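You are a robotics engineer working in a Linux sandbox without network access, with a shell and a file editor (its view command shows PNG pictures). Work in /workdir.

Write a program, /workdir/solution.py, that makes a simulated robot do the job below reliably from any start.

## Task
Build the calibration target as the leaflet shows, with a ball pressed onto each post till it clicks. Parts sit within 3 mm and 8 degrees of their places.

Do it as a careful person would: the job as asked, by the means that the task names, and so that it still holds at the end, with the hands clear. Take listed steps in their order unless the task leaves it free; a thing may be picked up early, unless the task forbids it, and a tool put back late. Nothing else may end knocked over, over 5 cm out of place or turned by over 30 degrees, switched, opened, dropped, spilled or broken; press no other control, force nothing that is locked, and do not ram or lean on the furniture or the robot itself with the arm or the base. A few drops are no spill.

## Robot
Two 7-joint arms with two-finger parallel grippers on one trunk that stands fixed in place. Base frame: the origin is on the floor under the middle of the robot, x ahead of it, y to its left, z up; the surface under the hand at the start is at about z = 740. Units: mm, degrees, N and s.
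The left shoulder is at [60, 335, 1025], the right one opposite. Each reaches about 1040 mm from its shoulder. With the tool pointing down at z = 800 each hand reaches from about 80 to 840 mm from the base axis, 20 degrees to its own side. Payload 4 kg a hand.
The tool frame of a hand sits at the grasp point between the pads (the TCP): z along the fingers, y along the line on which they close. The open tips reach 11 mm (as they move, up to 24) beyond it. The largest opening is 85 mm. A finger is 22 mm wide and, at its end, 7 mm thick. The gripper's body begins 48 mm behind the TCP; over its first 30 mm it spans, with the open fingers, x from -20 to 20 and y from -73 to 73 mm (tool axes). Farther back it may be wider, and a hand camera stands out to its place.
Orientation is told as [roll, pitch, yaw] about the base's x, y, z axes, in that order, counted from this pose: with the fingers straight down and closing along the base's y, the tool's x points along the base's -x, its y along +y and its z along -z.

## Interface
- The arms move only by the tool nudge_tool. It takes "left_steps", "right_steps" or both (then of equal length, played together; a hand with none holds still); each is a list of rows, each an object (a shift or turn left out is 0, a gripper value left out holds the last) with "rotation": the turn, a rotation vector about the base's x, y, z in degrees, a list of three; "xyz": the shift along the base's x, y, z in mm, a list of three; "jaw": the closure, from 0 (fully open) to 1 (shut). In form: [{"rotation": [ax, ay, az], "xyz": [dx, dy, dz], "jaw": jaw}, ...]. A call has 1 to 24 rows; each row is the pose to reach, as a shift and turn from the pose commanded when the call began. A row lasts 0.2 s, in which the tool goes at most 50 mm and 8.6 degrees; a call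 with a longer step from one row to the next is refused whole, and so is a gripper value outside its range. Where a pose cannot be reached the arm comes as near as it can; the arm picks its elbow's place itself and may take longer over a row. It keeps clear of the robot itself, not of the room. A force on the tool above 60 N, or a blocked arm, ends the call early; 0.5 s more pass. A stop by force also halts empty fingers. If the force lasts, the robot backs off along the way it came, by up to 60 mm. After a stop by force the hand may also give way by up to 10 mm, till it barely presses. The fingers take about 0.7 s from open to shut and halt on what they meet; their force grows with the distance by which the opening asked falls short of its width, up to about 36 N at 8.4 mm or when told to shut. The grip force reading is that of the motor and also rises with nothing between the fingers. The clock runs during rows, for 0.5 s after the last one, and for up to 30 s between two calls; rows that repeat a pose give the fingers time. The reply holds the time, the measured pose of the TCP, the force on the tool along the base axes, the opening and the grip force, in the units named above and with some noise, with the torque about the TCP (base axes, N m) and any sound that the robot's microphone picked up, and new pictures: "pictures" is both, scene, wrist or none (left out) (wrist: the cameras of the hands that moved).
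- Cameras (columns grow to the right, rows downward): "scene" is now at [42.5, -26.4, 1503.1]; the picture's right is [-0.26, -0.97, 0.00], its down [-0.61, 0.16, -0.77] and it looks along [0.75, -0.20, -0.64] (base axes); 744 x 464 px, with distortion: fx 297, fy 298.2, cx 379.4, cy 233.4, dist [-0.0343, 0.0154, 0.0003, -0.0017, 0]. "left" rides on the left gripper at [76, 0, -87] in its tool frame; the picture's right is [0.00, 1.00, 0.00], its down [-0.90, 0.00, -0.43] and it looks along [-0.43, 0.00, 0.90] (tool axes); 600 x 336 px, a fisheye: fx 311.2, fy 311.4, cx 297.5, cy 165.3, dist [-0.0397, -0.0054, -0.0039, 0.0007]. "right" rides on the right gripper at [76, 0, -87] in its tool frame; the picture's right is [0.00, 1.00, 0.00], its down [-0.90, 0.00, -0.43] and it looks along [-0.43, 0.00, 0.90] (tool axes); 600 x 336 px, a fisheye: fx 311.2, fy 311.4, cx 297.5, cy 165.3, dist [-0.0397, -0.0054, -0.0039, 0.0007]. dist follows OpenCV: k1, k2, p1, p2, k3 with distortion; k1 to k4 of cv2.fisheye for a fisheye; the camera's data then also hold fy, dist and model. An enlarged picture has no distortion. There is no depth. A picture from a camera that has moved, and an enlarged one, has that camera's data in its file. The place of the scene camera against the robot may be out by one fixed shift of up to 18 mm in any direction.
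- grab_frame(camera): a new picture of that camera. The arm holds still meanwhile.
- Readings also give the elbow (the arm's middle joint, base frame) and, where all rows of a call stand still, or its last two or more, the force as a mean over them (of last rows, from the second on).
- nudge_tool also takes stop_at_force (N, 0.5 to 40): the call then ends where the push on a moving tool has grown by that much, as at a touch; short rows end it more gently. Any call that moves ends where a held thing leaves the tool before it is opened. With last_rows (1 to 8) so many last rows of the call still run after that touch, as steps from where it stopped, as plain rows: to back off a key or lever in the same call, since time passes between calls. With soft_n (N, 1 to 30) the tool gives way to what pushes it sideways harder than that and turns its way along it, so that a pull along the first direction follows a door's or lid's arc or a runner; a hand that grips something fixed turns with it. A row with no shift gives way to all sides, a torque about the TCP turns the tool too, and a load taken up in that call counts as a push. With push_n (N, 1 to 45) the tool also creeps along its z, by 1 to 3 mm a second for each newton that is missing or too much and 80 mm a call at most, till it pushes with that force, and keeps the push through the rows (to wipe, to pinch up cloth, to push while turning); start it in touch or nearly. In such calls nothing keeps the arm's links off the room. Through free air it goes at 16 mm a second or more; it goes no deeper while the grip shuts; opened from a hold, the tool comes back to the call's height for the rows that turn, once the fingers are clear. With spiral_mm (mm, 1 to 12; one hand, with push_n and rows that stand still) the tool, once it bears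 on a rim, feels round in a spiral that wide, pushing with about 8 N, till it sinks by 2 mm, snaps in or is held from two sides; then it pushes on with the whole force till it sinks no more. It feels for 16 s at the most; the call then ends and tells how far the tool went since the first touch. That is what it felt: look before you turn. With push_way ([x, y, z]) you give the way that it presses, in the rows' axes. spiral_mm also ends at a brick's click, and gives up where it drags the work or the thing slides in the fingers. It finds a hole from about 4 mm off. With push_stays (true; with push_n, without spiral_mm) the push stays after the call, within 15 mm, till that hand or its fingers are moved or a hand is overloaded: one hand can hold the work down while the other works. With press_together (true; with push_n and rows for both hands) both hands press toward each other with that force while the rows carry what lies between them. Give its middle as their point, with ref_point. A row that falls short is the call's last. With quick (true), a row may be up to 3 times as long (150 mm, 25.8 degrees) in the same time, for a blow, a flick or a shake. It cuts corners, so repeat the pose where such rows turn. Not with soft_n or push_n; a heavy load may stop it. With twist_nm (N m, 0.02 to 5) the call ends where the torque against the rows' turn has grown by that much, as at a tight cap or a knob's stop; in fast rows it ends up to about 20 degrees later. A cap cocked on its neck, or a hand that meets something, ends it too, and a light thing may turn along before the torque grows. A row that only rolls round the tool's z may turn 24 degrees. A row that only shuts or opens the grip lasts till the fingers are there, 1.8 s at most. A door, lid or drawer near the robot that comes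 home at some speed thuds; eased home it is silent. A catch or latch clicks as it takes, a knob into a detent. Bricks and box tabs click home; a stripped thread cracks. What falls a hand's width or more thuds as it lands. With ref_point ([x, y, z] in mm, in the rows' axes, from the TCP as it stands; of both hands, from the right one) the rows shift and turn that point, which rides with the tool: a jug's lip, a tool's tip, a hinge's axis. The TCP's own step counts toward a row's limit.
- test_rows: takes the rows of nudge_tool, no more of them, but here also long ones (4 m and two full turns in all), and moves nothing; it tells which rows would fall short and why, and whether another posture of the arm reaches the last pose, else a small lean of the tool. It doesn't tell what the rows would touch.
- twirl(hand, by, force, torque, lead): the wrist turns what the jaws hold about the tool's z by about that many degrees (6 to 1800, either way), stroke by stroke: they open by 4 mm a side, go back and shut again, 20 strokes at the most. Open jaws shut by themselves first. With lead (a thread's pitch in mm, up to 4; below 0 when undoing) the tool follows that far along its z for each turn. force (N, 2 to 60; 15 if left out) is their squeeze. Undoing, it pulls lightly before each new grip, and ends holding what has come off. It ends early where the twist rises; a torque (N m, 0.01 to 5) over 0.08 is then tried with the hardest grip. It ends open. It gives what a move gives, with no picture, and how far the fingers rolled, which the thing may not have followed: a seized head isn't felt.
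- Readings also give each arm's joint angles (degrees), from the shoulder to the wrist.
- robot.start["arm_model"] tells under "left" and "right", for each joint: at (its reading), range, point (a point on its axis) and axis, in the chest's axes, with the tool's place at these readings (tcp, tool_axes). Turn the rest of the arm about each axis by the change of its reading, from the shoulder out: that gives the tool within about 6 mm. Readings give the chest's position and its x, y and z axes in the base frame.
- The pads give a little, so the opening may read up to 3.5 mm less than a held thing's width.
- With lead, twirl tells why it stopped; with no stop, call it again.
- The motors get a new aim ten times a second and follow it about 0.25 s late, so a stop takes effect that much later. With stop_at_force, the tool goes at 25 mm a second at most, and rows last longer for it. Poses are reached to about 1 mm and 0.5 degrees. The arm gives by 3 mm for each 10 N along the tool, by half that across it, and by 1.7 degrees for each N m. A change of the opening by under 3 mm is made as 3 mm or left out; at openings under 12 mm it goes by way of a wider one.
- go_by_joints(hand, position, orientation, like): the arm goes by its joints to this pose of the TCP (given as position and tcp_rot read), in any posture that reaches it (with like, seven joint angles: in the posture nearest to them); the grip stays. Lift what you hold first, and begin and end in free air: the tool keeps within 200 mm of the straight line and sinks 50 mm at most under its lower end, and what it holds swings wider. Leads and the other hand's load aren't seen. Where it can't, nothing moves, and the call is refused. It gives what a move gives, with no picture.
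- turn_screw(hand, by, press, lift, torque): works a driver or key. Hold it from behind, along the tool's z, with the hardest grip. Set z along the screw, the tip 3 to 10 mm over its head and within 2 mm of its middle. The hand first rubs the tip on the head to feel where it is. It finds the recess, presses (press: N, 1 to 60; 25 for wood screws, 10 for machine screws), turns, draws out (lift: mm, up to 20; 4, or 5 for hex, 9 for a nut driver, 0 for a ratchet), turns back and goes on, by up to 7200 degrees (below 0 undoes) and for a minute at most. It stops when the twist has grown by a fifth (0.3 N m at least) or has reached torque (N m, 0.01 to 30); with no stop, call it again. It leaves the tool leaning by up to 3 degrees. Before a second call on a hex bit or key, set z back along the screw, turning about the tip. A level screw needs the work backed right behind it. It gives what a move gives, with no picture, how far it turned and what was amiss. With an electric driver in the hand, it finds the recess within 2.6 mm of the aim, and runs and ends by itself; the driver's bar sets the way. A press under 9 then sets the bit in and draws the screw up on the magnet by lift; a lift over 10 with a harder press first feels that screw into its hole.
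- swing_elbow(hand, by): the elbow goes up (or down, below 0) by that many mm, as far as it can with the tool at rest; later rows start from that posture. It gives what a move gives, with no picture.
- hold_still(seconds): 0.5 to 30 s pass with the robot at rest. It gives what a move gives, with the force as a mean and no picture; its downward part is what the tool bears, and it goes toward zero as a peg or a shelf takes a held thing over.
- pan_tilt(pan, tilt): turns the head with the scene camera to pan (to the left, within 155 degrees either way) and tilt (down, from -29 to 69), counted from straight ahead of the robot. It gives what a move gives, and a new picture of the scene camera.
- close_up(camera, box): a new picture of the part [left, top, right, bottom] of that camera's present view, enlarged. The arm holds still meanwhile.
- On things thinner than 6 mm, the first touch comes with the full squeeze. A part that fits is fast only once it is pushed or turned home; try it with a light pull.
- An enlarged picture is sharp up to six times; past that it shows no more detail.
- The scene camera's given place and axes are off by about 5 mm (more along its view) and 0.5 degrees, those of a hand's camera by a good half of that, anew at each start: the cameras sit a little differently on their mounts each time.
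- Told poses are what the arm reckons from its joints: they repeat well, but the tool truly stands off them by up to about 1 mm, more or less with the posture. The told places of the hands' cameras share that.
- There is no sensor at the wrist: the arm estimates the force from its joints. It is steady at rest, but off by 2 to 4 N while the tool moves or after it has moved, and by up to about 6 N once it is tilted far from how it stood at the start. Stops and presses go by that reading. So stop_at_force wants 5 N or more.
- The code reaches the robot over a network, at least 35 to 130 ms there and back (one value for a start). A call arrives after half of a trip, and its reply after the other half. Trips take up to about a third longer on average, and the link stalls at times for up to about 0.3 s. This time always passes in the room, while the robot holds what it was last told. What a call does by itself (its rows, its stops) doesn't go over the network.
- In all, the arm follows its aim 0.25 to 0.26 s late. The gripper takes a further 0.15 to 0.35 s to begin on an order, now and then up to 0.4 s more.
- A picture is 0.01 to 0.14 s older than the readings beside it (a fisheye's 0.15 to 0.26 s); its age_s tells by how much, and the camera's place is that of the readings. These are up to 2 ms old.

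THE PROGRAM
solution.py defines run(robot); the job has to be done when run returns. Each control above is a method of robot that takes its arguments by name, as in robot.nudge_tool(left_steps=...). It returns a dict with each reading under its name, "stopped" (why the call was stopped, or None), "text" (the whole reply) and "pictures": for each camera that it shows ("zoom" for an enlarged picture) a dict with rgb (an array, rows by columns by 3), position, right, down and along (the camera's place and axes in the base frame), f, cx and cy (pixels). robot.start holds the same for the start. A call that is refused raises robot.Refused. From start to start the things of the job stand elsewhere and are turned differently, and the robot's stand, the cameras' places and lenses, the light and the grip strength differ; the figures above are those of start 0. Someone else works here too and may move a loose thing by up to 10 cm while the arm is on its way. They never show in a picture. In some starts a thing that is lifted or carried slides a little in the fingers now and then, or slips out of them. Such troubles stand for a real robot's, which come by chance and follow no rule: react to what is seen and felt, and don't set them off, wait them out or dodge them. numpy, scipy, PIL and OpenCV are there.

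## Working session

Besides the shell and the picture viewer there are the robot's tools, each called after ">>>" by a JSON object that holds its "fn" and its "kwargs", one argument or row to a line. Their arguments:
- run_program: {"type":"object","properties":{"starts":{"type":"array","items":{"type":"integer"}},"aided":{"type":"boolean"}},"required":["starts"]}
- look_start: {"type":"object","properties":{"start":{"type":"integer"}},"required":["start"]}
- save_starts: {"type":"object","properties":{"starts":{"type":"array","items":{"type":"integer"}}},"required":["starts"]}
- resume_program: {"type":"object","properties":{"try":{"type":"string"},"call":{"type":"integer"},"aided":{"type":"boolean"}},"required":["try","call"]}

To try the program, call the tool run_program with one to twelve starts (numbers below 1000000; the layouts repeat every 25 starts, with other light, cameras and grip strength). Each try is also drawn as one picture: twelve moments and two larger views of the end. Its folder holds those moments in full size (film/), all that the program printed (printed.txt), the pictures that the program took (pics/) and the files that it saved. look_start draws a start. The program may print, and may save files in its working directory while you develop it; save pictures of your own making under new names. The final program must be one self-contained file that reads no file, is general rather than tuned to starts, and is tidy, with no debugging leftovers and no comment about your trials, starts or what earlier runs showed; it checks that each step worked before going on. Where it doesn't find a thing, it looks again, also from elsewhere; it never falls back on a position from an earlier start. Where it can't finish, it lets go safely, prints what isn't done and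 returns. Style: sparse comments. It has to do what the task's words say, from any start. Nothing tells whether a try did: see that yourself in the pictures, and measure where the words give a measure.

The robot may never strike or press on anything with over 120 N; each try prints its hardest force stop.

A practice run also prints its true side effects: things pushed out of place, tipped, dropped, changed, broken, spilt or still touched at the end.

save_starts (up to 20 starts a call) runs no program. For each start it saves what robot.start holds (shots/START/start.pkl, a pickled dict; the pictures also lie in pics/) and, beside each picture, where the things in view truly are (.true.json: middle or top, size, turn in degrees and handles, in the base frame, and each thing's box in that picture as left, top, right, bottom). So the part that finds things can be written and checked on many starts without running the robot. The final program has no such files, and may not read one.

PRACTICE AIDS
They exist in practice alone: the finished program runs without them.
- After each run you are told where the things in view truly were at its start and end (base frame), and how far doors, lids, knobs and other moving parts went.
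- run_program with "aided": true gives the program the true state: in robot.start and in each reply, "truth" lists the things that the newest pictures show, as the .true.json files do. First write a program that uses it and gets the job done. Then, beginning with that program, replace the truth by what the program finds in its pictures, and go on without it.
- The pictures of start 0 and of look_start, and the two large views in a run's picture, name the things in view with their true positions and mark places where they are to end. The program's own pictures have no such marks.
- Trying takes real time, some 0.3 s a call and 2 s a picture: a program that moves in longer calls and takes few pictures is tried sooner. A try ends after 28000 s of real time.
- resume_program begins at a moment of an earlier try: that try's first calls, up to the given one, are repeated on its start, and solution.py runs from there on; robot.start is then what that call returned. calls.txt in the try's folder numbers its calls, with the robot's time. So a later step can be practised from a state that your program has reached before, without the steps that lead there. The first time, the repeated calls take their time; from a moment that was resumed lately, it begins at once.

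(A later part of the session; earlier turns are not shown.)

```bash
cd /workdir && cat src/80_job.py && cat src/e6.py && cat src/20_shapes.py
```

```text
# ---------------------------------------------------------------- the job

class Builder:
    def __init__(self, bench):
        self.bench, self.link = bench, bench.link

    def build(self):
        bench, tries = self.bench, collections.Counter()
        while True:
            seat = None
            try:
                self.free_hands()
                bench.survey()
                seat = next((seat for seat in SEATS if seat not in bench.seated), None)
                if seat is None:
                    return
                note("====", seat, tries[seat] + 1)
                self.advance(seat)
            except MISHAPS as trouble:
                note("TROUBLE", repr(trouble), "" if isinstance(trouble, Trouble) else __import__("traceback").format_exc())
                print(f"Trying again: {trouble}.")
                tries[seat] += 6 * isinstance(trouble, Lost)
            tries[seat] += 1
            if tries[seat] >= 20:
                return

    def advance(self, seat):
        """Seats a part, or first puts it or its neighbour where it can be done."""
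        bench = self.bench
        parts = bench.search(part_for(seat))
        part = min(parts, key=lambda part: self.trouble_with(part, seat))
        bench.inspect(part)
        bench.attempts.append((part.name, part.middle))
        goals = bench.plate.T @ seat_poses(seat)
        if part.name != "ball" and any(sits_at(part, goal) for goal in goals):
            bench.seated[seat] = inv(bench.plate.T) @ next(goal for goal in goals if sits_at(part, goal))
            return
        if part.name == "ball" and np.linalg.norm(part.middle - goals[0, :3, 3] - Z) < PIN_LENGTH / 2:
            return self.press_perched(part, seat)
        low = part.name not in POSTS or tilt(part.T) > 35
        if not (low and bench.tried(part) % 4 == 0):
            plan = self.plan(part, goals, 0.0, 35) if tilt(part.T) < 35 else None
            if plan:
                self.pick(part, plan)
                return self.insert(plan.arm, seat, inv(bench.plate.T) @ plan.goal)
            for other in sorted(bench.loose, key=lambda other: np.linalg.norm(other.middle - part.middle)):
                if other is not part and self.plan_aside(part, other) and self.plan_aside(other):
                    bench.inspect(other)
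                elif other is not part:
                    continue
                plan = self.plan_aside(other)
                if plan:
                    self.pick(other, plan)
                    return self.set_down(plan.arm, plan.goal)
        if not low:
            raise Trouble(f"the {part.name} part cannot be gripped where it stands")
        self.drag(part, *best_drag(part, bench.relief(part), bench.arms))

    def trouble_with(self, part, seat):
        goals = self.bench.plate.T @ seat_poses(seat)
        if np.linalg.norm(part.middle - goals[0, :3, 3]) < BALL_RADIUS:
            return 0
        plan = self.plan(part, goals, 0.0, 35)
        return (plan.cost if plan else 20) + 5 * self.bench.tried(part)

    def plan(self, part, goals, costs, most_lean, *without):
        bench = self.bench
        options = free_grasps(part, bench.relief(*without), bench.arms)
        return best_plan(part, options, goals, costs, bench.relief(part, *without), most_lean)

    def plan_aside(self, part, *without):
        return self.plan(part, *resting_places(part, self.bench.relief(part), self.bench.arms), 62, *without)

    def replan(self, arm, goals, costs, most_lean):
        """The best of these goals for the part in the hand."""
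        arm.part.T = arm.pose @ arm.held
        grasp = arm, arm.grip, inv(arm.held)[None], np.zeros(1)
        plan = best_plan(arm.part, [grasp], goals, costs, self.bench.relief(), most_lean)
        if not plan:
            raise Trouble(f"the {arm.part.name} part cannot be put there in this grip")
        return plan.goal

    def follow_part(self, arm, part):
        """Checks that a part is still there, and corrects its pose."""
        T, share, count = level_fit(self.bench.look(arm, part, 12), part, 5)
        note("follow", part.name, round(share, 2), count, (T[:3, 3] - part.T[:3, 3]).round(1), round(heading(T) - heading(part.T), 1))
        if count > 40:
            if share < max(0.5 - 0.07 * self.bench.tried(part), 0.22):
                raise Trouble(f"the {part.name} part has been moved")
            part.T = T

    def lower(self, arm, goal):
        if arm.feel(goal, 10.0, 10):
            raise Trouble(f"the {arm.name} hand met something on its way down")

    def approach(self, part, plan):
        """Brings the open fingers to just above their grasp."""
        arm = plan.arm
        note("pick", part.name, arm.name, round(plan.cost, 1), att(part.T @ plan.grasp), att(plan.goal @ plan.grasp), "open", plan.grip.opening, "hold", plan.grip.hold(plan.grasp).round(1), "goal", show(plan.goal))
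        self.bench.go(arm, aloft(part.T @ plan.grasp, np.vstack(hand_skin(plan.grip.opening))))
        self.follow_part(arm, part)
        arm.set_opening(plan.grip.opening)
        arm.move(shifted(part.T @ plan.grasp, Z * (arm.pose[2, 3] - (part.T @ plan.grasp)[2, 3])))
        self.lower(arm, shifted(part.T @ plan.grasp, Z * 22))
        self.follow_part(arm, part)

    def pick(self, part, plan):
        bench, arm, width = self.bench, plan.arm, plan.grip.width
        self.approach(part, plan)
        arm.move(shifted(part.T @ plan.grasp, Z * 20))
        self.lower(arm, part.T @ plan.grasp)
        arm.set_opening(width - PINCH)
        arm.settle()
        note("shut", arm.opening, arm.reading("gripper_force"), arm.reading("wrist_force"))
        if abs(arm.opening - width) > 2.2:
            arm.set_opening(max(plan.grip.opening, arm.opening + 6))
            raise Trouble(f"the fingers did not close well on the {part.name} part")
        arm.part, arm.grip, arm.held = part, plan.grip, gripped(part, inv(arm.pose) @ part.T)
        bench.loose.remove(part)
        arm.rise(20)

    def drag(self, part, arm, touch, shift):
        """Draws a part along the table under the shut fingertips."""
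        note("drag", part.name, arm.name, att(touch), shift.round())
        self.bench.go(arm, aloft(touch, np.vstack(hand_skin(0))))
        self.follow_part(arm, part)
        arm.set_opening(0)
        self.lower(arm, shifted(touch, Z * 10))
        arm.feel(shifted(touch, -Z * 5), 2.0, 5)
        note("touch", (arm.pose[:3, 3] - touch[:3, 3]).round(1), arm.reading("wrist_force"))
        if abs(arm.pose[2, 3] - touch[2, 3]) > 4:
            raise Trouble(f"the fingertips did not find the top of the {part.name} part")
        arm.follow(between(arm.pose, shifted(arm.pose, shift), step=3.5), push_n=7, push_way=[0, 0, -1])
        note("dragged", (arm.pose[:3, 3] - touch[:3, 3]).round(1), arm.reading("wrist_force"))
        self.clear(arm)

    def check_grip(self, arm):
        """Measures how the part sits in the fingers."""
        arm.settle()
        part, axes = arm.part, arm.pose[:3, :3]
        part.T = arm.pose @ arm.held
        views = [self.bench.look(arm, part, 10)]
        free = 0.01 if part.name == "ball" else 1.0
        slack = [0.8, 0.2, 0.15, 0.1 * free, 0.4 * free, 2 * free]
        T, share, _ = fit(views, part.shape, part.T, slack, reaches=(1.5, 0.8, 0.5), axes=axes)
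        pinch = pose(Z * (tip_depth(arm.opening) - 7))
        starts = [shifted(arm.pose @ pinch @ pose(R=turn(Y * a)) @ inv(pinch) @ arm.held, -Z * d)
                  for a in ((0,) if part.name == "ball" else (0, -8, 8)) for d in (-4, 0, 4, 8)]
        slid, slid_share, _ = best_fit(views, part.shape, starts, [4, 0.2, 4, 0.1 * free, 8 * free, 5 * free], axes=axes)
        note("grip", part.name, round(share, 2), rel(arm, T), round(slid_share, 2), rel(arm, slid))
        part.T = slid if slid_share > share + (0.2 if part.name == "ball" else 0.07) else T
        arm.held = inv(arm.pose) @ part.T

    def carry(self, arm, goal, level):
        """Takes the held part to hang over the goal, above that level."""
        G = goal @ inv(arm.held)
        points = np.vstack([*hand_skin(round(arm.opening)), place(arm.held, arm.part.shape.points)])
        self.bench.go(arm, shifted(G, Z * max(level - place(G, points)[:, 2].min(), 25)), TABLE + 30)
        self.check_grip(arm)

    def follow_plate(self, arm):
        """Corrects the plate's pose. Tells whether it is still there."""
        plate = self.bench.plate
        T, share, _ = level_fit(self.bench.look(arm, plate, 3), plate, 6, 2.0)
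        note("plate", round(share, 2), (T[:3, 3] - plate.T[:3, 3]).round(1), round(heading(T) - heading(plate.T), 1))
        if share > 0.25:
            plate.T = T
        return share > 0.25

    def aim(self, arm, seat, sitting):
        """The held part's goal, as seen from close by."""
        bench = self.bench
        if not self.follow_plate(arm):
            raise Trouble("the plate is not where it was")
        goal = bench.plate.T @ sitting
        if part_for(seat) == "ball":
            name = seat.split()[0]
            post = Thing(name, bench.plate.T @ bench.seated[name])
            T, share, _ = fit([bench.look(arm, post, 6)], post.shape, post.T, [0.7, 0.7, 0.2, 0.1, 0.1, 2], reaches=(2, 1, 0.5))
            note("post", round(share, 2), (T[:3, 3] - post.T[:3, 3]).round(1))
            if share > 0.2:
                goal = shifted(goal, (T[:3, 3] - post.T[:3, 3]) * [1, 1, 0])
        return goal

    def insert(self, arm, seat, sitting):
        bench, name = self.bench, arm.part.name
        entry = {"tile": POCKET_DEPTH, "ball": PIN_LENGTH}.get(name, SOCKET_DEPTH)
        for _ in range(2):
            self.carry(arm, bench.plate.T @ sitting, max(thing.top for thing in [bench.plate] + bench.mounted()) + 20)
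            if self.follow_plate(arm):
                break
            bench.find_plate(bench.scene())
            sitting = inv(bench.plate.T) @ self.replan(arm, bench.plate.T @ seat_poses(seat), 0.0, 40)
        else:
            raise Trouble("the plate is not to be seen")
        for _ in range(3):
            G = bench.plate.T @ sitting @ inv(arm.held)
            arm.move(shifted(G, Z * max(arm.pose[2, 3] - G[2, 3], entry + 14)), step=12.0)
            self.lower(arm, shifted(G, Z * (entry + 14)))
            self.check_grip(arm)
            goal = self.aim(arm, seat, sitting)
            note("room", bench.relief().hand_rise(goal @ inv(arm.held), round(arm.opening), 0).round(1))
            if bench.relief().hand_rise(goal @ inv(arm.held), round(arm.opening), 0) > 4.5:
                raise Trouble(f"the fingers are in the way of the {name} part")
            if self.push_home(arm, goal, entry):
                break
            arm.rise(entry + 14)
        else:
            raise Trouble(f"the {name} part does not go in")
        self.finish(arm, arm.release(), seat, goal)

    def press_perched(self, ball, seat):
        """Presses home a ball that has dropped onto its pin."""
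        ball.T = pose(ball.middle)
        plan = self.plan(ball, ball.T[None], 0.0, 35)
        if not plan:
            raise Trouble("no hand can press the ball there")
        self.approach(ball, plan)
        self.bench.loose.remove(ball)
        self.link.heard = ""
        self.finish(plan.arm, ball, seat, self.bench.plate.T @ seat_poses(seat)[0])

    def finish(self, arm, part, seat, goal):
        """Makes a ball click, draws the hand back and checks that the part sits well."""
        bench, name = self.bench, part.name
        if name == "ball" and "snap" not in self.link.heard:
            self.press_on(arm, goal)
        part.T = goal
        self.clear(arm)
        slack = [3, 3, 0.5] + [0.01 if name == "ball" else 3] * 3
        T, share, _ = fit([bench.look(arm, part, 12)], part.shape, goal, slack, reaches=(3, 1.5, 0.8, 0.5))
        note("verify", round(share, 2), show(inv(goal) @ T))
        if share < 0.25 or not sits_at(Thing(name, T), goal):
            raise Trouble(f"the {name} part does not sit well")
        bench.seated[seat] = min(seat_poses(seat), key=lambda sitting: twist(bench.plate.T @ sitting, goal))

    def push_home(self, arm, goal, entry):
        """Lowers the held part into its seat and presses it. Tells whether it went in."""
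        def stuck():
            note("   left", ((arm.pose @ arm.held)[:3, 3] - goal[:3, 3]).round(1), arm.reading("wrist_force"), self.link.heard.split())
            return (arm.pose @ arm.held)[2, 3] - goal[2, 3] > entry / 2 and "snap" not in self.link.heard

        G = goal @ inv(arm.held)
        arm.move(shifted(G, Z * (entry + 5)), step=12.0)
        self.link.heard = ""
        arm.feel(shifted(G, -Z * 5), 2.0, 7)
        arm.set_opening(0)
        arm.press(11, 8)
        if stuck():
            arm.press(11, spiral_mm=3)
        if stuck():
            return False
        self.check_grip(arm)
        return not stuck()

    def press_on(self, arm, ball):
        """Presses a ball with the shut fingertips till it clicks."""
        touch = fingertips_on(ball[:3, 3] + Z * BALL_RADIUS, arm.pose[:3, :3])
        arm.rise(touch[2, 3] + 10 - arm.pose[2, 3])
        arm.set_opening(0)
        arm.move(shifted(touch, Z * 6), step=12.0)
        arm.feel(shifted(touch, -Z * 6), 3.0, 8)
        note("touch", (arm.pose[:3, 3] - touch[:3, 3]).round(1), arm.opening)
        for force in (24, 32, 42):
            if "snap" not in self.link.heard:
                arm.press(force)
                note("press_on", force, (arm.pose[:3, 3] - touch[:3, 3]).round(1), arm.reading("wrist_force"), self.link.heard.split())
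        if "snap" not in self.link.heard:
            print("A ball gave no click, though it was pressed hard.")

    def set_down(self, arm, goal):
        self.carry(arm, goal, TABLE + 45)
        G = goal @ inv(arm.held)
        arm.move(shifted(G, Z * (arm.pose[2, 3] - G[2, 3])), step=12.0)
        self.lower(arm, shifted(G, Z * 12))
        self.check_grip(arm)
        G = goal @ inv(arm.held)
        arm.move(shifted(G, Z * 8), step=12.0)
        arm.feel(shifted(G, -Z * 4), 2.0, 6)
        note("set down", (arm.pose[:3, 3] - G[:3, 3]).round(1), arm.reading("wrist_force"))
        part = arm.release()
        part.T = goal
        self.bench.loose.append(part)
        self.clear(arm)

    def clear(self, arm):
        """Lifts an empty hand straight out, and opens it."""
        lowest = place(arm.pose, np.vstack(hand_skin(round(arm.opening))))[:, 2].min()
        if lowest < CEILING:
            arm.move(arm.drawn_in(shifted(arm.pose, Z * (CEILING + 5 - lowest)), 0), step=15.0)
        arm.set_opening(FULL_OPENING)

    def free_hands(self):
        """Sets down whatever a hand still holds after a step went wrong."""
        for arm in self.bench.arms:
            try:
                if arm.part:
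                    arm.rise(25)
                    self.set_down(arm, self.replan(arm, *resting_places(arm.part, self.bench.relief(), self.bench.arms), 62))
            except MISHAPS as trouble:
                note("TROUBLE freeing", repr(trouble))
                print(f"Letting go where it is: {trouble}.")
                if arm.part:
                    arm.feel(shifted(arm.pose, Z * (TABLE - arm.pose[2, 3])), 5.0, 7)
                    arm.release()
            self.clear(arm)


def run(robot):
    bench = Bench(robot)
    builder = Builder(bench)
    builder.build()
    try:
        builder.free_hands()
        for arm in bench.arms:
            bench.park(arm)
    except MISHAPS as trouble:
        print(f"Stopped: {trouble}.")
    missing = [seat for seat in SEATS if seat not in bench.seated]
    print("Not done: " + ", ".join(missing) + "." if missing else "The calibration target is built.")


_rng=[None]; _drop=[None,0]
_follow=Arm.follow
def _f(self,poses,**o):
    if self.part and _drop[0] is not None and 'push_n' not in o:
        if _drop[0]<len(poses):
            k=_drop[0]; _drop[0]=None; _drop[1]+=1
            if k: _follow(self,poses[:k],**o)
            if self.part:
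                note('INJECT drop',self.part.name,place(self.pose@self.held,self.part.shape.middle).round())
                self.set_opening(self.grip.width+5); self.link('hold_still',seconds=1.0)
                raise Trouble(f"the {self.release().name} part was dropped on purpose")
        else: _drop[0]-=len(poses)
    return _follow(self,poses,**o)
Arm.follow=_f
_pick=Builder.pick
def _p(self,part,plan):
    if _rng[0] is None: _rng[0]=np.random.default_rng(int(abs(self.bench.plate.T[:2,3].sum()*1000)))
    _drop[0]=None
    _pick(self,part,plan)
    if _drop[1]<6 and _rng[0].random()<0.4: _drop[0]=int(_rng[0].integers(3,30))
Builder.pick=_p
_ph=Builder.push_home
def _h(self,*a):
    _drop[0]=None
    return _ph(self,*a)
Builder.push_home=_h
# ---------------------------------------------------------------- shapes of the things

TABLE, WOOD = 740.0, np.array([156.0, 135, 104])
PLATE_SIZE, PLATE_HEIGHT = (176.0, 120.0), 22.0
SOCKET_DEPTH, POCKET_DEPTH = 12.0, 6.0
FOOT_HEIGHT, SHAFT_RADIUS, PIN_RADIUS, PIN_LENGTH = 15.0, 7.0, 3.0, 8.0
TILE_OUTLINE = np.array([[22.0, 22], [-22, 22], [-22, -10], [-10, -22], [22, -22]])
TILE_HEIGHT, SQUARE = 18.0, 9.0
BLACK_SQUARES = SQUARE * (np.array([[1, 3], [3, 3], [0, 2], [2, 2], [1, 1], [3, 1], [2, 0]]) - 1.5)
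BALL_RADIUS, BALL_FLAT, BALL_CUT = 14.0, 12.0, 12.7
BOARD_SIZE, BOARD_HEIGHT = 220.0, 9.0
RIM = 1.0
BOARDS = ("post board", "ball board")
# Length, outline of the foot, its symmetry in degrees and the socket's place on the plate.
POSTS = {
    "blue": (90.0, disc(10.0), 15.0, (62.0, 36.0)),
    "green": (74.0, ngon(3, 7.0), 120.0, (-62.0, 36.0)),
    "yellow": (58.0, ngon(6, 9.24), 60.0, (62.0, -36.0)),
    "red": (42.0, ngon(4, 8.0, 45), 90.0, (-62.0, -36.0)),
}


def strokes(starts, ends, spacing):
    """Points along line segments, with the index of their segment."""
    counts = np.maximum(1, np.round(np.linalg.norm(ends - starts, axis=1) / spacing)).astype(int)
    index = np.repeat(np.arange(len(starts)), counts)
    share = np.concatenate([(np.arange(n) + 0.5) / n for n in counts])
    return starts[index] + share[:, None] * (ends - starts)[index], index


class Solid:
    """A convex body."""

    def __init__(self, points, spacing=None):
        hull = ConvexHull(points)
        self.points, self.middle = points, points.mean(0)
        self.planes = np.unique(hull.equations.round(6), axis=0)
        if spacing:
            normal = hull.equations[:, :3]
            rows = [(*np.delete(hull.simplices[i], k), i, j) for i, near in enumerate(hull.neighbors)
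                    for k, j in enumerate(near) if i < j and normal[i] @ normal[j] < 0.9999]
            a, b, i, j = np.array(rows).T
            self.samples, k = strokes(points[a], points[b], spacing)
            self.along = unit(points[b] - points[a])[k]
            self.faces = np.stack([normal[i][k], normal[j][k]])

    def crossed(self, eye, points):
        """Where the rays from eye (0) through the points (1) enter the body; inf if they miss."""
        slope = (points - eye) @ self.planes[:, :3].T
        t = -(self.planes[:, :3] @ eye + self.planes[:, 3]) / np.where(np.abs(slope) < 1e-9, 1e-9, slope)
        enter = np.where(slope < -1e-9, t, 0).max(1)
        return np.where(enter < np.where(slope < -1e-9, np.inf, t).min(1), enter, np.inf)


def prism(outline, low, high, spacing=None, bevel_low=0.0, bevel_high=0.0):
    rings = [at_height(outline, low + bevel_low), at_height(outline, high - bevel_high)]
    rings += [at_height(grown(outline, -b), z) for b, z in ((bevel_low, low), (bevel_high, high)) if b]
    return Solid(np.vstack(rings), spacing)


# Kinds of edge: any step in colour, the outline of a coloured body, the first step beyond a plain face, dark to light.
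PLAIN, COLOURED, FACE, DARK = range(4)


def drawn(outline, z, spacing, kind, hole=False):
    """Edge samples round a level outline: points, tangents, ways outward and kinds."""
    ring = at_height(outline, z)
    points, k = strokes(ring, np.roll(ring, -1, 0), spacing)
    along = unit(np.roll(ring, -1, 0) - ring)[k]
    return points, along, np.cross(along, Z) * (-1 if hole else 1), np.full(len(points), kind)


def joined(parts):
    return tuple(np.concatenate(column) for column in zip(*parts))


class Shape:
    """A thing made of convex solids, with lines on its top face."""

    def __init__(self, name, solids, cover, lines=None, coloured=0, middle=None):
        self.name, self.solids, self.cover, self.lines, self.coloured = name, solids, cover, lines, coloured
        self.points = np.vstack([s.points for s in cover])
        self.body = np.vstack([s.points for s in solids or cover])
        self.middle = (self.points.min(0) + self.points.max(0)) / 2 if middle is None else middle

    def edges(self, eye):
        found = [self.lines] if self.lines and eye[2] > self.lines[0][0, 2] else []
        for n, solid in enumerate(self.solids):
            facing = np.sum(solid.faces * (eye - solid.samples), -1) > 0
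            outline = facing[0] != facing[1]
            keep = outline | (facing.all(0) & (np.sum(solid.faces[0] * solid.faces[1], -1) < 0.8))
            points, along, outline = solid.samples[keep], solid.along[keep], outline[keep]
            seen = np.ones(len(points), bool)
            for m, other in enumerate(self.solids):
                if m != n:
                    t = other.crossed(eye, points)
                    seen &= t > 1 - 1e-4
                    outline &= np.isinf(t) | (m >= self.coloured)
            kind = np.where(outline & (n < self.coloured), COLOURED, PLAIN)
            found.append((points[seen], along[seen], unit(points - solid.middle)[seen], kind[seen]))
        return joined(found)


class BallShape(Shape):
    """Its origin is the sphere's centre; the flat and the hole face along -z."""

    def __init__(self):
        levels = np.linspace(-BALL_FLAT, BALL_RADIUS - 0.3, 7)
        skin = np.vstack([at_height(ngon(10, np.sqrt(BALL_RADIUS ** 2 - z * z)), z) for z in levels])
        super().__init__("ball", [], [Solid(skin)], middle=np.zeros(3))

    def edges(self, eye):
        radius = BALL_RADIUS - 0.04
        near = radius / np.linalg.norm(eye)
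        out = unit(at_height(disc(1, 90), 0)) @ swing(Z, eye).T
        points = radius * (near * unit(eye) + np.sqrt(1 - near ** 2) * out)
        keep = points[:, 2] > -BALL_FLAT
        return points[keep], np.cross(out, unit(eye))[keep], out[keep], np.full(keep.sum(), PLAIN)


def post_shape(name):
    length, foot = POSTS[name][:2]
    top = length - PIN_LENGTH
    solids = [prism(foot, 0, FOOT_HEIGHT, 0.8, bevel_low=0.7),
              prism(disc(SHAFT_RADIUS), FOOT_HEIGHT, top, 1.5, bevel_high=1.0),
              prism(disc(PIN_RADIUS, 16), top, length, 1.0, bevel_high=1.0)]
    cover = [prism(grown(foot if len(foot) < 8 else ngon(10, 10.0), 0.4), 0, FOOT_HEIGHT + 0.4),
             prism(ngon(10, SHAFT_RADIUS + 0.3), FOOT_HEIGHT, top + 0.4), prism(ngon(8, PIN_RADIUS + 0.3), top, length + 0.4)]
    return Shape(name, solids, cover, coloured=2, middle=Z * length / 2)


def tile_shape():
    squares = [drawn(rectangle(SQUARE, SQUARE) + c, TILE_HEIGHT, 2.25, DARK) for c in BLACK_SQUARES]
    return Shape("tile", [prism(TILE_OUTLINE, 0, TILE_HEIGHT, 3.0)],
                 [prism(grown(TILE_OUTLINE, 0.4), 0, TILE_HEIGHT + 0.4)], joined(squares))


def plate_shape():
    """Its origin is the middle of its top face."""
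    lines = [drawn(grown(rectangle(*PLATE_SIZE), -0.8), 0, 4.0, FACE), drawn(grown(TILE_OUTLINE, RIM), 0, 2.5, FACE, True)]
    lines += [drawn(grown(foot, RIM) + socket, 0, 1.5, FACE, True) for _, foot, _, socket in POSTS.values()]
    return Shape("plate", [], [prism(rectangle(*PLATE_SIZE), -PLATE_HEIGHT, 0)], joined(lines))


def board_shape(name, radii, height, spots):
    """A board with a label, and with rings or pegs on it."""
    slab = prism(rectangle(BOARD_SIZE, BOARD_SIZE), 0, BOARD_HEIGHT, 8.0)
    lines = [drawn(rectangle(92, 10) - [0, 101], BOARD_HEIGHT, 5.0, DARK, True)]
    lines += [drawn(disc(r, 16) + spot, BOARD_HEIGHT + height, 7.0, PLAIN) for r, spot in zip(radii, spots) if r > 5]
    bumps = [prism(ngon(12, r) + spot, 0, BOARD_HEIGHT + height) for r, spot in zip(radii, spots)]
    return Shape(name, [slab], [slab] + bumps, joined(lines))


def leaflet_shape(half=210.0, back=145.0, high=266.5, stand=192.0):
    """Its origin is under the middle of its lower edge; it leans back along y, on a stand."""
    card = np.array([[-half, 0, 2], [half, 0, 2], [half, back, high], [-half, back, high]])
    points, k = strokes(card, np.roll(card, -1, 0), 8.0)
    lines = points, unit(np.roll(card, -1, 0) - card)[k], np.array([Z, -X, -Z, X])[k], np.full(len(k), DARK)
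    return Shape("leaflet", [], [Solid(np.vstack([card, corners([-half, 0, 0], [half, stand, 1])]))], lines)


def pads_shape(half=42.5, tip=11.5, rounding=6.0, rubber=1.3, length=37.5, side=11.0):
    """The edges of the open finger pads that the hand's camera sees, in the tool's frame turned upward."""
    heel, straight = tip - length, tip - rounding - 1
    x, z = np.array([side, tip]) + rounding * (unit(np.array([87.0 + tip, 76 - side])) - 1)
    edges = [([-side, half, heel + 1], [-side, half, straight], -Y), ([-4, half, tip], [4, half, tip], -Y),
             ([x, half + 0.7, z], [x, half + 7, z], Z), ([side, half + rubber, heel + 1], [side, half + rubber, straight], Y),
             ([side, half + 2, heel], [side, half + 7, heel], Z), ([-side, half + 0.3, heel], [-side, half + 3, heel], -Z)]
    a, b, out = (np.vstack([np.array(column) * [1, s, 1] @ DOWN for s in (1, -1)]) for column in zip(*edges))
    points, k = strokes(a, b, 0.6)
    return Shape("pads", [], [Solid(points)], (points, unit(b - a)[k], out[k], np.full(len(points), DARK)))


SHAPES = {s.name: s for s in [plate_shape(), tile_shape(), BallShape(), pads_shape(), *map(post_shape, POSTS),
                              board_shape("post board", (15.5, 19, 16.5, 16), 8.0, rectangle(100, 95) + [0, 2.5]),
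                              board_shape("ball board", (3, 3, 3, 3), 6.0, rectangle(60, 95) + [-40, 2.5]), leaflet_shape()]}
```

```bash
cd /workdir && cat src/40_arm.py && cat dbg.py && cat ed.py && cat t12.py
```

```text
# ---------------------------------------------------------------- the robot

CAMERA_MOUNT = pose([76.0, 0, -87], turn(Y * -25.5) @ turn(Z * 90))
FULL_OPENING, GAP, PINCH = 85.0, 7.5, 4.2


def tip_depth(opening):
    """How far the fingertips reach beyond the TCP."""
    return 11 + np.sqrt(57.15 ** 2 - (opening / 2 - 5.5) ** 2) - 43.5


def finger_solids(opening):
    half, tip = opening / 2, tip_depth(opening)
    pad = corners([-11, half, tip - 38], [11, half + 7.5, tip])
    back = np.vstack([corners([-8, half + 7, tip - 16], [8, half + 8, tip - 15]),
                      corners([-14, half + 2, tip - 46], [14, half + 15, tip - 36])])
    links = np.vstack([corners([-14, half + 8, tip - 52], [14, half + 30, tip - 36]),
                       corners([-20, half + 4, tip - 52], [20, half + 14, tip - 38]), corners([-20, 8, -100], [20, 68, -78])])
    return [Solid(points * [1, side, 1]) for side in (1, -1) for points in (pad, back, links)]


BODY_SOLIDS = [Solid(corners([-20, -20, -80], [20, 20, -48])), prism(disc(39, 12), -142, -78), prism(disc(47, 12), -355, -142),
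               Solid(corners([-56, -19, -132], [-30, 19, -86])), Solid(corners([30, -47, -186], [84, 47, -137])),
               Solid(place(CAMERA_MOUNT, corners([-14, -14, -27], [14, 14, 1])))]


def skin(solids, spacing):
    """Points on the surfaces of solids."""
    points = []
    for solid in solids:
        for a, b, c in solid.points[ConvexHull(solid.points).simplices]:
            n = int(max(np.linalg.norm([b - a, c - a, c - b], axis=1)) / spacing) + 1
            points += [a + (i * (b - a) + j * (c - a)) / n for i in range(n + 1) for j in range(n + 1 - i)]
    points = np.vstack([s.points for s in solids] + [np.array(points)])
    count = sum(len(s.points) for s in solids)
    first = np.unique(np.round(points[count:] / spacing), axis=0, return_index=True)[1]
    return np.vstack([points[:count], points[count:][first]])


BODY_SKIN = skin(BODY_SOLIDS, 14.0)


@functools.cache
def hand_skin(opening):
    """Points on the pads, which reach farther as they close, and on the rest of the hand."""
    fingers = finger_solids(opening)
    pads = skin(fingers[0::3], 5.0) + Z * (tip_depth(max(opening - 12, 0)) - tip_depth(opening))
    return pads, np.vstack([skin(fingers[1::3] + fingers[2::3], 11.0), BODY_SKIN])


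def lean_and_yaw(R):
    lean = swing(-Z, R[:, 2])
    return turn_of(lean), heading(lean.T @ R @ DOWN)


def between(A, B, extra_yaw=0.0, step=40.0, step_turn=7.0):
    """Tool poses from A (left out) to B."""
    (lean_a, yaw_a), (lean_b, yaw_b) = lean_and_yaw(A[:3, :3]), lean_and_yaw(B[:3, :3])
    way, lean, yaw = B[:3, 3] - A[:3, 3], lean_b - lean_a, wrap(yaw_b - yaw_a) + extra_yaw
    n = int(max(np.linalg.norm(way) / step, (np.linalg.norm(lean) + abs(yaw)) / step_turn)) + 1
    s = np.arange(1, n + 1)[:, None] / n
    return pose(A[:3, 3] + s * way, turn(lean_a + s * lean) @ turn((yaw_a + s * yaw) * Z) @ DOWN)


def pixel_box(lens, points, T):
    """The box round these points in a picture of that fisheye at pose T, kept inside the picture."""
    q = place(inv(T), points)
    radius = np.hypot(q[:, 0], q[:, 1])
    ray = np.arctan2(radius, q[:, 2])
    bent = ray * (1 + lens["dist"][0] * ray ** 2 + lens["dist"][1] * ray ** 4)
    pixels = q[:, :2] * (bent / (radius + 1e-9))[:, None] * lens["f"] + [lens["cx"], lens["cy"]]
    size = np.array(lens["rgb"].shape[1::-1])
    half = np.clip(np.ptp(pixels, axis=0).max() / 2, 25, size.min() / 2 - 1)
    middle = np.clip((pixels.min(0) + pixels.max(0)) / 2, half + 0.5, size - half - 0.5)
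    return np.r_[middle - half, middle + half].tolist()


def told_pose(picture):
    axes = np.array([picture["right"], picture["down"], picture["along"]]).T
    return pose(picture["position"], Rotation.from_matrix(axes).as_matrix())


class Link:
    """The robot's controls, its latest readings and what it has heard."""

    def __init__(self, robot):
        self.robot, self.readings, self.heard = robot, dict(robot.start), ""

    def __call__(self, control, **arguments):
        try:
            reply = getattr(self.robot, control)(**arguments)
        except self.robot.Refused as refusal:
            raise Trouble(f"{control} was refused: {refusal}")
        self.readings.update(reply)
        self.heard += f" {reply.get('heard', '')}"
        return reply


class Arm:
    UPPER, FORE, WRIST = 420.8, 314.3, 309.5
    SWIVELS = (20.0, 0.0, 45.0)

    def __init__(self, link, name):
        self.link, self.name, self.side = link, name, 1 if name == "left" else -1
        self.lens = link.robot.start["pictures"][name]
        self.shoulder = np.add(link.readings["chest position"], link.robot.start["arm_model"][name]["point"][1])
        self.mount, self.gains, self.still = CAMERA_MOUNT, np.ones(3), True
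        self.part, self.grip, self.held, self.unreached = None, None, None, []
        self.rest = pose([300, 570 * self.side, 1060], turn(X * -18 * self.side) @ turn(Z * 75 * self.side) @ DOWN)

    def reading(self, what):
        return np.array(self.link.readings[f"{self.name}_{what}"], float)

    @property
    def pose(self):
        R = Rotation.from_euler("xyz", self.reading("tcp_rot"), degrees=True).as_matrix()
        return pose(self.reading("position"), R @ DOWN)

    @property
    def opening(self):
        return float(self.reading("gripper_width"))

    @property
    def twisted(self):
        """Whether the shoulder has turned over, which leaves its first joint little room."""
        return self.reading("joint angles")[1] < 0

    def joints(self, T, swivel):
        """Joint angles for tool poses with the elbow swung outward from the top, and the elbow's height."""
        R = T[..., :3, :3] @ np.diag([-1.0, -1, 1])
        wrist = T[..., :3, 3] - self.WRIST * R[..., 2] - self.shoulder
        span = np.linalg.norm(wrist, axis=-1, keepdims=True)
        line = wrist / span
        up = unit(Z - line * line[..., 2:])
        aside = np.cos(np.radians(swivel)) * up + np.sin(np.radians(swivel)) * self.side * np.cross(up, line)
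        spread = np.clip((self.UPPER ** 2 + span ** 2 - self.FORE ** 2) / (2 * self.UPPER * span), -1, 0.99999)
        upper = spread * line + np.sqrt(1 - spread ** 2) * aside
        fore = unit(wrist - self.UPPER * upper)
        hinge = unit(np.cross(upper, fore))
        level = unit(np.cross(Z, upper))
        M = np.stack([np.cross(hinge, fore), hinge, fore], -2) @ R
        q = np.degrees(np.stack([
            -np.arctan2(upper[..., 1], upper[..., 0]), np.arccos(upper[..., 2]),
            np.arctan2(np.sum(np.cross(level, hinge) * upper, -1), np.sum(level * hinge, -1)),
            np.arccos(np.clip((span[..., 0] ** 2 - self.UPPER ** 2 - self.FORE ** 2) / (2 * self.UPPER * self.FORE), -1, 1)),
            np.arctan2(M[..., 1, 2], M[..., 0, 2]), np.arccos(np.clip(M[..., 2, 2], -1, 1)),
            np.arctan2(M[..., 2, 1], -M[..., 2, 0])], -1))
        q[..., 0::2] *= self.side
        return q, self.shoulder[2] + self.UPPER * upper[..., 2]

    def roll(self, T):
        return self.joints(T, self.SWIVELS[0])[0][..., 6]

    def margins(self, T, swivel, roll=True):
        q = self.joints(T, swivel)[0]
        room = [q[..., 3] - 15, 143 - q[..., 3], 116 - q[..., 5], q[..., 5] - 10, 170 - np.abs(q[..., 4])]
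        wrist = (T[..., :3, 3] - self.WRIST * T[..., :3, 2]) * [1, 1, 0]
        room += [(np.linalg.norm(wrist - body * [1, -1, 0], axis=-1) - 200) / 4 for body in (self.shoulder, 0 * Z)]
        return np.min(room + ([165 - np.abs(q[..., 6])] if roll else []), 0)

    def ease(self, T, roll=True):
        """Degrees left to the nearest joint limit at these tool poses."""
        return np.max([self.margins(T, s, roll) - abs(s - self.SWIVELS[0]) / 5 for s in self.SWIVELS], 0)

    def posture(self, T):
        return self.joints(T, max(self.SWIVELS, key=lambda s: min(self.margins(T, s), 25) - abs(s - self.SWIVELS[0]) / 5))

    def drawn_in(self, T, by):
        """The pose moved toward the shoulder by that much, or by more if it is out of reach."""
        wrist = T[:3, 3] - self.WRIST * T[:3, 2] - self.shoulder
        out = np.hypot(wrist[0], wrist[1])
        most = np.sqrt(max((self.UPPER + self.FORE - 8) ** 2 - wrist[2] ** 2, 0))
        return shifted(T, -wrist * [1, 1, 0] / out * max(min(by, out - 380), out - most, 0))

    def path(self, start, stations, step):
        """Tool poses from start through the stations, turning the way round that the last joint allows."""
        roll, poses = self.reading("joint angles")[6], []
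        for goal in stations:
            if poses and np.allclose(start, goal, atol=0.01):
                continue
            options = []
            for extra in (0, 360, -360):
                way = between(start, goal, extra, step, step / 40 * 4 + 3)
                rolls = np.unwrap(self.roll(np.r_[[start], way]), period=360)
                end = rolls[-1] - rolls[0] + roll + wrap(rolls[0] - roll)
                options.append((abs(end - self.posture(goal)[0][6]), way, end))
            _, way, roll = min(options, key=lambda option: option[0])
            poses.append(way)
            start = goal
        return np.concatenate(poses)

    def follow(self, poses, **options):
        """Runs through the poses, a row each. Tells whether it was stopped."""
        base = self.pose
        for first in range(0, len(poses), 24):
            chunk = poses[first:first + 24]
            rows = [{"xyz": (T[:3, 3] - base[:3, 3]).tolist(), "rotation": turn_of(T[:3, :3] @ base[:3, :3].T).tolist()}
                    for T in chunk]
            stopped = self.link("nudge_tool", **{self.name + "_steps": rows}, **options)["stopped"]
            base, self.still = chunk[-1], False
            if "left the tool" in str(stopped):
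                self.settle()
            self.check_hold()
            if stopped or not self.is_at(base, 4.0, 2.0):
                break
        return bool(stopped)

    def move(self, goal, step=40.0):
        for _ in range(3):
            if self.follow(between(self.pose, goal, step=step)):
                raise Trouble(f"the {self.name} hand was stopped")
            if self.is_at(goal, 2.0):
                return

    def feel(self, goal, step, force):
        """Goes gently toward a pose. Tells whether it met something."""
        return self.follow(between(self.pose, goal, step=step), stop_at_force=force)

    def rise(self, by):
        self.move(shifted(self.pose, Z * by), step=12.0)

    def press(self, force, rows=6, **options):
        self.follow([self.pose] * rows, push_n=force, push_way=[0, 0, -1], **options)

    def check_hold(self):
        if self.part and self.opening < self.grip.width - PINCH + 1.5:
            raise Trouble(f"the {self.release().name} part slipped out of the {self.name} hand")

    def release(self):
        part, self.part = self.part, None
        self.set_opening(self.grip.width + 2 * GAP)
        return part

    def is_at(self, T, distance=3.0, degrees=1.5):
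        now = self.pose
        return np.linalg.norm(now[:3, 3] - T[:3, 3]) < distance and twist(now, T) < degrees

    def jump(self, goal):
        """Goes to a pose in free air by the joints, into the preferred posture."""
        angles = Rotation.from_matrix(goal[:3, :3] @ DOWN).as_euler("xyz", degrees=True)
        self.link("go_by_joints", hand=self.name, position=goal[:3, 3].tolist(), orientation=angles.tolist(),
                  like=self.posture(goal)[0].tolist())
        self.still = False

    def raise_elbow(self):
        low = self.posture(self.pose)[1] - self.reading("elbow")[2]
        if low > 50:
            self.link("swing_elbow", hand=self.name, by=float(low))

    def set_opening(self, opening):
        if abs(opening - self.opening) > 2:
            self.link("nudge_tool", **{self.name + "_steps": [{"jaw": float(np.clip(1 - opening / FULL_OPENING, 0, 1))}]})
            self.still = False

    def settle(self):
        if not self.still:
            self.link("hold_still", seconds=0.5)
            self.still = True
            self.check_hold()

    def look(self, points):
        """An enlarged picture of these points by the hand's camera."""
        self.settle()
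        T = self.pose @ self.mount
        picture = self.link("close_up", camera=self.name, box=pixel_box(self.lens, points, T))["pictures"]["zoom"]
        view = View(picture, T)
        view.rgb *= self.gains
        view.screens = [(solid, self.pose) for solid in finger_solids(max(self.opening - 1, 0)) + BODY_SOLIDS[:2]]
        return view

    def look_round(self, point, radius):
        across = swing(Z, place(self.pose, self.mount[:3, 3]) - point)[:, :2]
        return self.look(point + disc(radius, 8) @ across.T)

    def calibrate(self):
        """Finds the camera's place on the hand from the open pads. Gives the share of edge found and that place."""
        views = [self.look(place(self.pose, corners([-14, y - 10, -28], [14, y + 10, 14]))) for y in (46, -46)]
        for view in views:
            view.T, view.screens = CAMERA_MOUNT, []
        pads, upward = SHAPES["pads"], pose(R=DOWN)
        starts = [shifted(slides(view, pads, upward, 14, 1)[0], view.T[:3, 2] * depth) for view in views for depth in (-4, 0, 4)]
        T, share, _ = best_fit(views, pads, starts, [9, 9, 9, 0.3, 0.3, 0.3], reaches=(6, 3, 1.5, 0.7, 0.4),
                               pivot=DOWN @ CAMERA_MOUNT[:3, 3])
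        return share, inv(T @ upward) @ CAMERA_MOUNT


import pickle,numpy as np,cv2,glob,sys,json,os,time
for f in sorted(glob.glob('/workdir/src/[1-8]*.py'))+['/workdir/src/devlog.py']: exec(compile(open(f).read(),f,'exec'))
np.set_printoptions(precision=2,suppress=True,linewidth=200,legacy='1.25')
told=told_pose
def overlay(view,shape,T,img=None,k=1):
    if img is None: img=cv2.resize(np.clip(view.rgb*1.1,0,255).astype(np.uint8),None,fx=k,fy=k,interpolation=cv2.INTER_CUBIC)
    m=Marks(view,shape,T,0.8)
    if m.count:
        miss,v=m.match(T,max(.45,1.3/m.scale))
        for p,w in zip(m.pixels,v):
            cv2.circle(img,tuple(np.round(((p+.5)*k-.5)*8).astype(int)),10,(0,255,0) if w>.5 else (255,0,255),-1,cv2.LINE_AA,3)
    return img
def sheet(ims,cols,out='/workdir/pics/m.png',size=None,labels=None):
    ims=[np.clip(i,0,255).astype(np.uint8) for i in ims]
    if size: ims=[cv2.resize(i,(size,int(size*i.shape[0]/i.shape[1])),interpolation=cv2.INTER_AREA) for i in ims]
    h=max(i.shape[0] for i in ims); w=max(i.shape[1] for i in ims); rows=-(-len(ims)//cols)
    W=np.zeros((h*rows,w*cols,3),np.uint8)
    for k,i in enumerate(ims):
        i=np.ascontiguousarray(i)
        if labels: cv2.putText(i,str(labels[k]),(3,14),0,.45,(255,255,0),1)
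        W[k//cols*h:k//cols*h+i.shape[0],k%cols*w:k%cols*w+i.shape[1]]=i
    cv2.imwrite(out,W[...,::-1])
def rundir(d): return sorted(glob.glob(f'/workdir/runs/{d}'))[-1]
def load(d):
    f=open(rundir(d)+'/log.pkl','rb'); out=[]
    try:
        while True: out.append(pickle.load(f))
    except EOFError: pass
    return out[0],out[1:]
@functools.cache
def picmap(d):
    ns=[n for n,c in enumerate(load(d)[1],1) if not isinstance(c[2],str) and c[2].get('pictures')]
    fs=sorted([f for f in glob.glob(rundir(d)+'/pics/*.png') if not os.path.basename(f).startswith('000')],key=lambda f:int(os.path.basename(f).split('_')[0]))
    if len(ns)!=len(fs): print('picture count differs',len(ns),len(fs))
    return dict(zip(ns,fs))
def pic(d,n,cam='zoom'): return cv2.imread(picmap(d)[n])[...,::-1].copy()
def tcp(r,h): return pose(r[h+'_position'],Rotation.from_euler('xyz',r[h+'_tcp_rot'],degrees=True).as_matrix()@DOWN)
def true_things(s):
    th={}
    for c in ['scene','left','right']:
        for t in json.load(open(f'/workdir/shots/{s%25}/pics/000_{c}.true.json'))['things']: th[(t['name'],tuple(t['centre']))]=t
    return list(th.values())
class End(BaseException): pass
class Replay:
    """Serves a run's recorded replies in order."""
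    class Refused(Exception): pass
    def __init__(s,d,upto=1e9): s.d=d; s.start,s.calls=load(d); s.upto=upto; _N[0]=0
    def __getattr__(s,name):
        def call(**k):
            if _N[0]>=min(s.upto,len(s.calls)): raise End()
            nm,kk,r=s.calls[_N[0]]; _N[0]+=1
            if nm!=name: print('DIVERGED at',_N[0],nm,name); raise End()
            if isinstance(r,str): raise s.Refused(r)
            for c,p in (r.get('pictures') or {}).items(): p['rgb']=pic(s.d,_N[0],c)
            return r
        return call
def replay(d,upto=1e9):
    b=Bench(Replay(d,upto))
    try: Builder(b).build()
    except End: pass
    return b
def pics(d,ns,cols=4,size=450): sheet([pic(d,n) for n in ns],cols,size=size,labels=ns)
def snapshots(d,upto=1e9):
    """The bench after each inspection of a run (replayed with the code of that run)."""
    import io,contextlib
    g={}; exec(compile(open(rundir(d)+'/solution.py').read(),'s','exec'),g)
    out={}; old=g['Bench'].inspect
    def ins(self,part):
        old(self,part)
        out[_N[0]]=dict(plate=self.plate.T,boards=[(t.name,t.T) for t in self.boards],leaflet=self.leaflet.T,loose=[(t.name,t.T,t.doubt) for t in self.loose],k=self.loose.index(part),seated=dict(self.seated),ground=self.ground)
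    g['Bench'].inspect=ins
    with contextlib.redirect_stdout(io.StringIO()):
        try: g['Builder'](g['Bench'](Replay(d,upto))).build()
        except End: pass
    pickle.dump(out,open(rundir(d)+'/snaps.pkl','wb')); return out
def restore(d,n):
    s=pickle.load(open(rundir(d)+'/snaps.pkl','rb'))[n]; b=Bench(Replay(d))
    b.plate=Thing('plate',s['plate']); b.boards=[Thing(*t) for t in s['boards']]; b.leaflet=Thing('leaflet',s['leaflet'])
    b.loose=[Thing(*t) for t in s['loose']]; b.seated=s['seated']; b.ground=s['ground']
    return b,b.loose[s['k']]
def sub(p,*pairs):
    p='/workdir/src/'+p.replace('.py','')+'.py'; s=open(p).read()
    for a,b in zip(pairs[::2],pairs[1::2]):
        assert a in s,(p,a)
        s=s.replace(a,b,1)
    open(p,'w').write(s)
def cut(p,a,b,new):
    p='/workdir/src/'+p.replace('.py','')+'.py'; s=open(p).read(); i=s.index(a); j=s.index(b,i) if b else len(s)
    open(p,'w').write(s[:i]+new+s[j:])
# chain of plans from random lying/tipped poses
exec(open('dbg.py').read())
d,n,seat,count,seed=sys.argv[1],int(sys.argv[2]),sys.argv[3],int(sys.argv[4]),int(sys.argv[5])
rng=np.random.default_rng(seed)
def lie(name):
    sh=SHAPES[name]
    if name=='ball': return turn(Y*rng.choice([104,106,134,172,0]))
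    if name=='tile': return np.eye(3)
    foot=POSTS[name][1]; flat=turn(Z*-np.degrees(np.arctan2(*(foot[0]+foot[1])[::-1])))
    t={'blue':92.3,'green':90,'yellow':93,'red':92}[name]
    return turn(Y*t)@flat
hist=collections.Counter()
for k in range(count):
    b,part=restore(d,n); B=Builder(b); R=b.relief(part)
    while True:
        Rm=turn(Z*rng.uniform(0,360))@lie(part.name); p=np.array([rng.uniform(330,850),rng.uniform(-560,520),0.])
        T=pose(p-Rm@part.shape.middle,Rm); body=place(T,skin(part.shape.cover,4.0)); h=R.height(body,0)
        if h.max()>TABLE+20 or R.height(p,40)>TABLE+150: continue
        if h.max()>h.min() and not (h.max()==TABLE+9 and (h>TABLE).mean()>.7): continue
        T=shifted(T,Z*(h.max()-place(T,part.shape.body)[:,2].min())); break
    part.T=T; log=[]; t0=time.time(); first=(part.middle.round().tolist(),round(tilt(T)),round(np.degrees(np.arctan2(T[1,2],T[0,2]))))
    for step in range(8):
        goals=b.plate.T@seat_poses(seat)
        plan=B.plan(part,goals,0.,35) if tilt(part.T)<35 else None
        if plan: log.append(f'insert {plan.cost:.0f}'); break
        plan=B.plan_aside(part)
        if plan:
            log.append(f'{plan.arm.name[0]}{plan.cost:.0f} {att(part.T@plan.grasp)}>{lean_of(plan.goal@plan.grasp):.0f} h{plan.grip.hold(plan.grasp):.0f} t{tilt(plan.goal):.0f}')
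            part.T=plan.goal
            if part.name=='ball' and tilt(part.T)<25: part.T=pose(part.T[:3,3]*[1,1,0]+Z*752)
            continue
        try: a,S,s=best_drag(part,b.relief(part),b.arms)
        except Trouble: log.append('STUCK'); break
        rolls=part.name=='ball' or (part.name=='blue' and abs(unit(s)@part.T[:3,2])<.5)
        part.T=shifted(part.T,s/(1+rolls)); log.append(f'drag {s[:2].round()}')
    hist[len(log) if 'insert' in log[-1] else 'fail']+=1
    print(first,' | '.join(log),round(time.time()-t0),flush=True)
print(hist)
```

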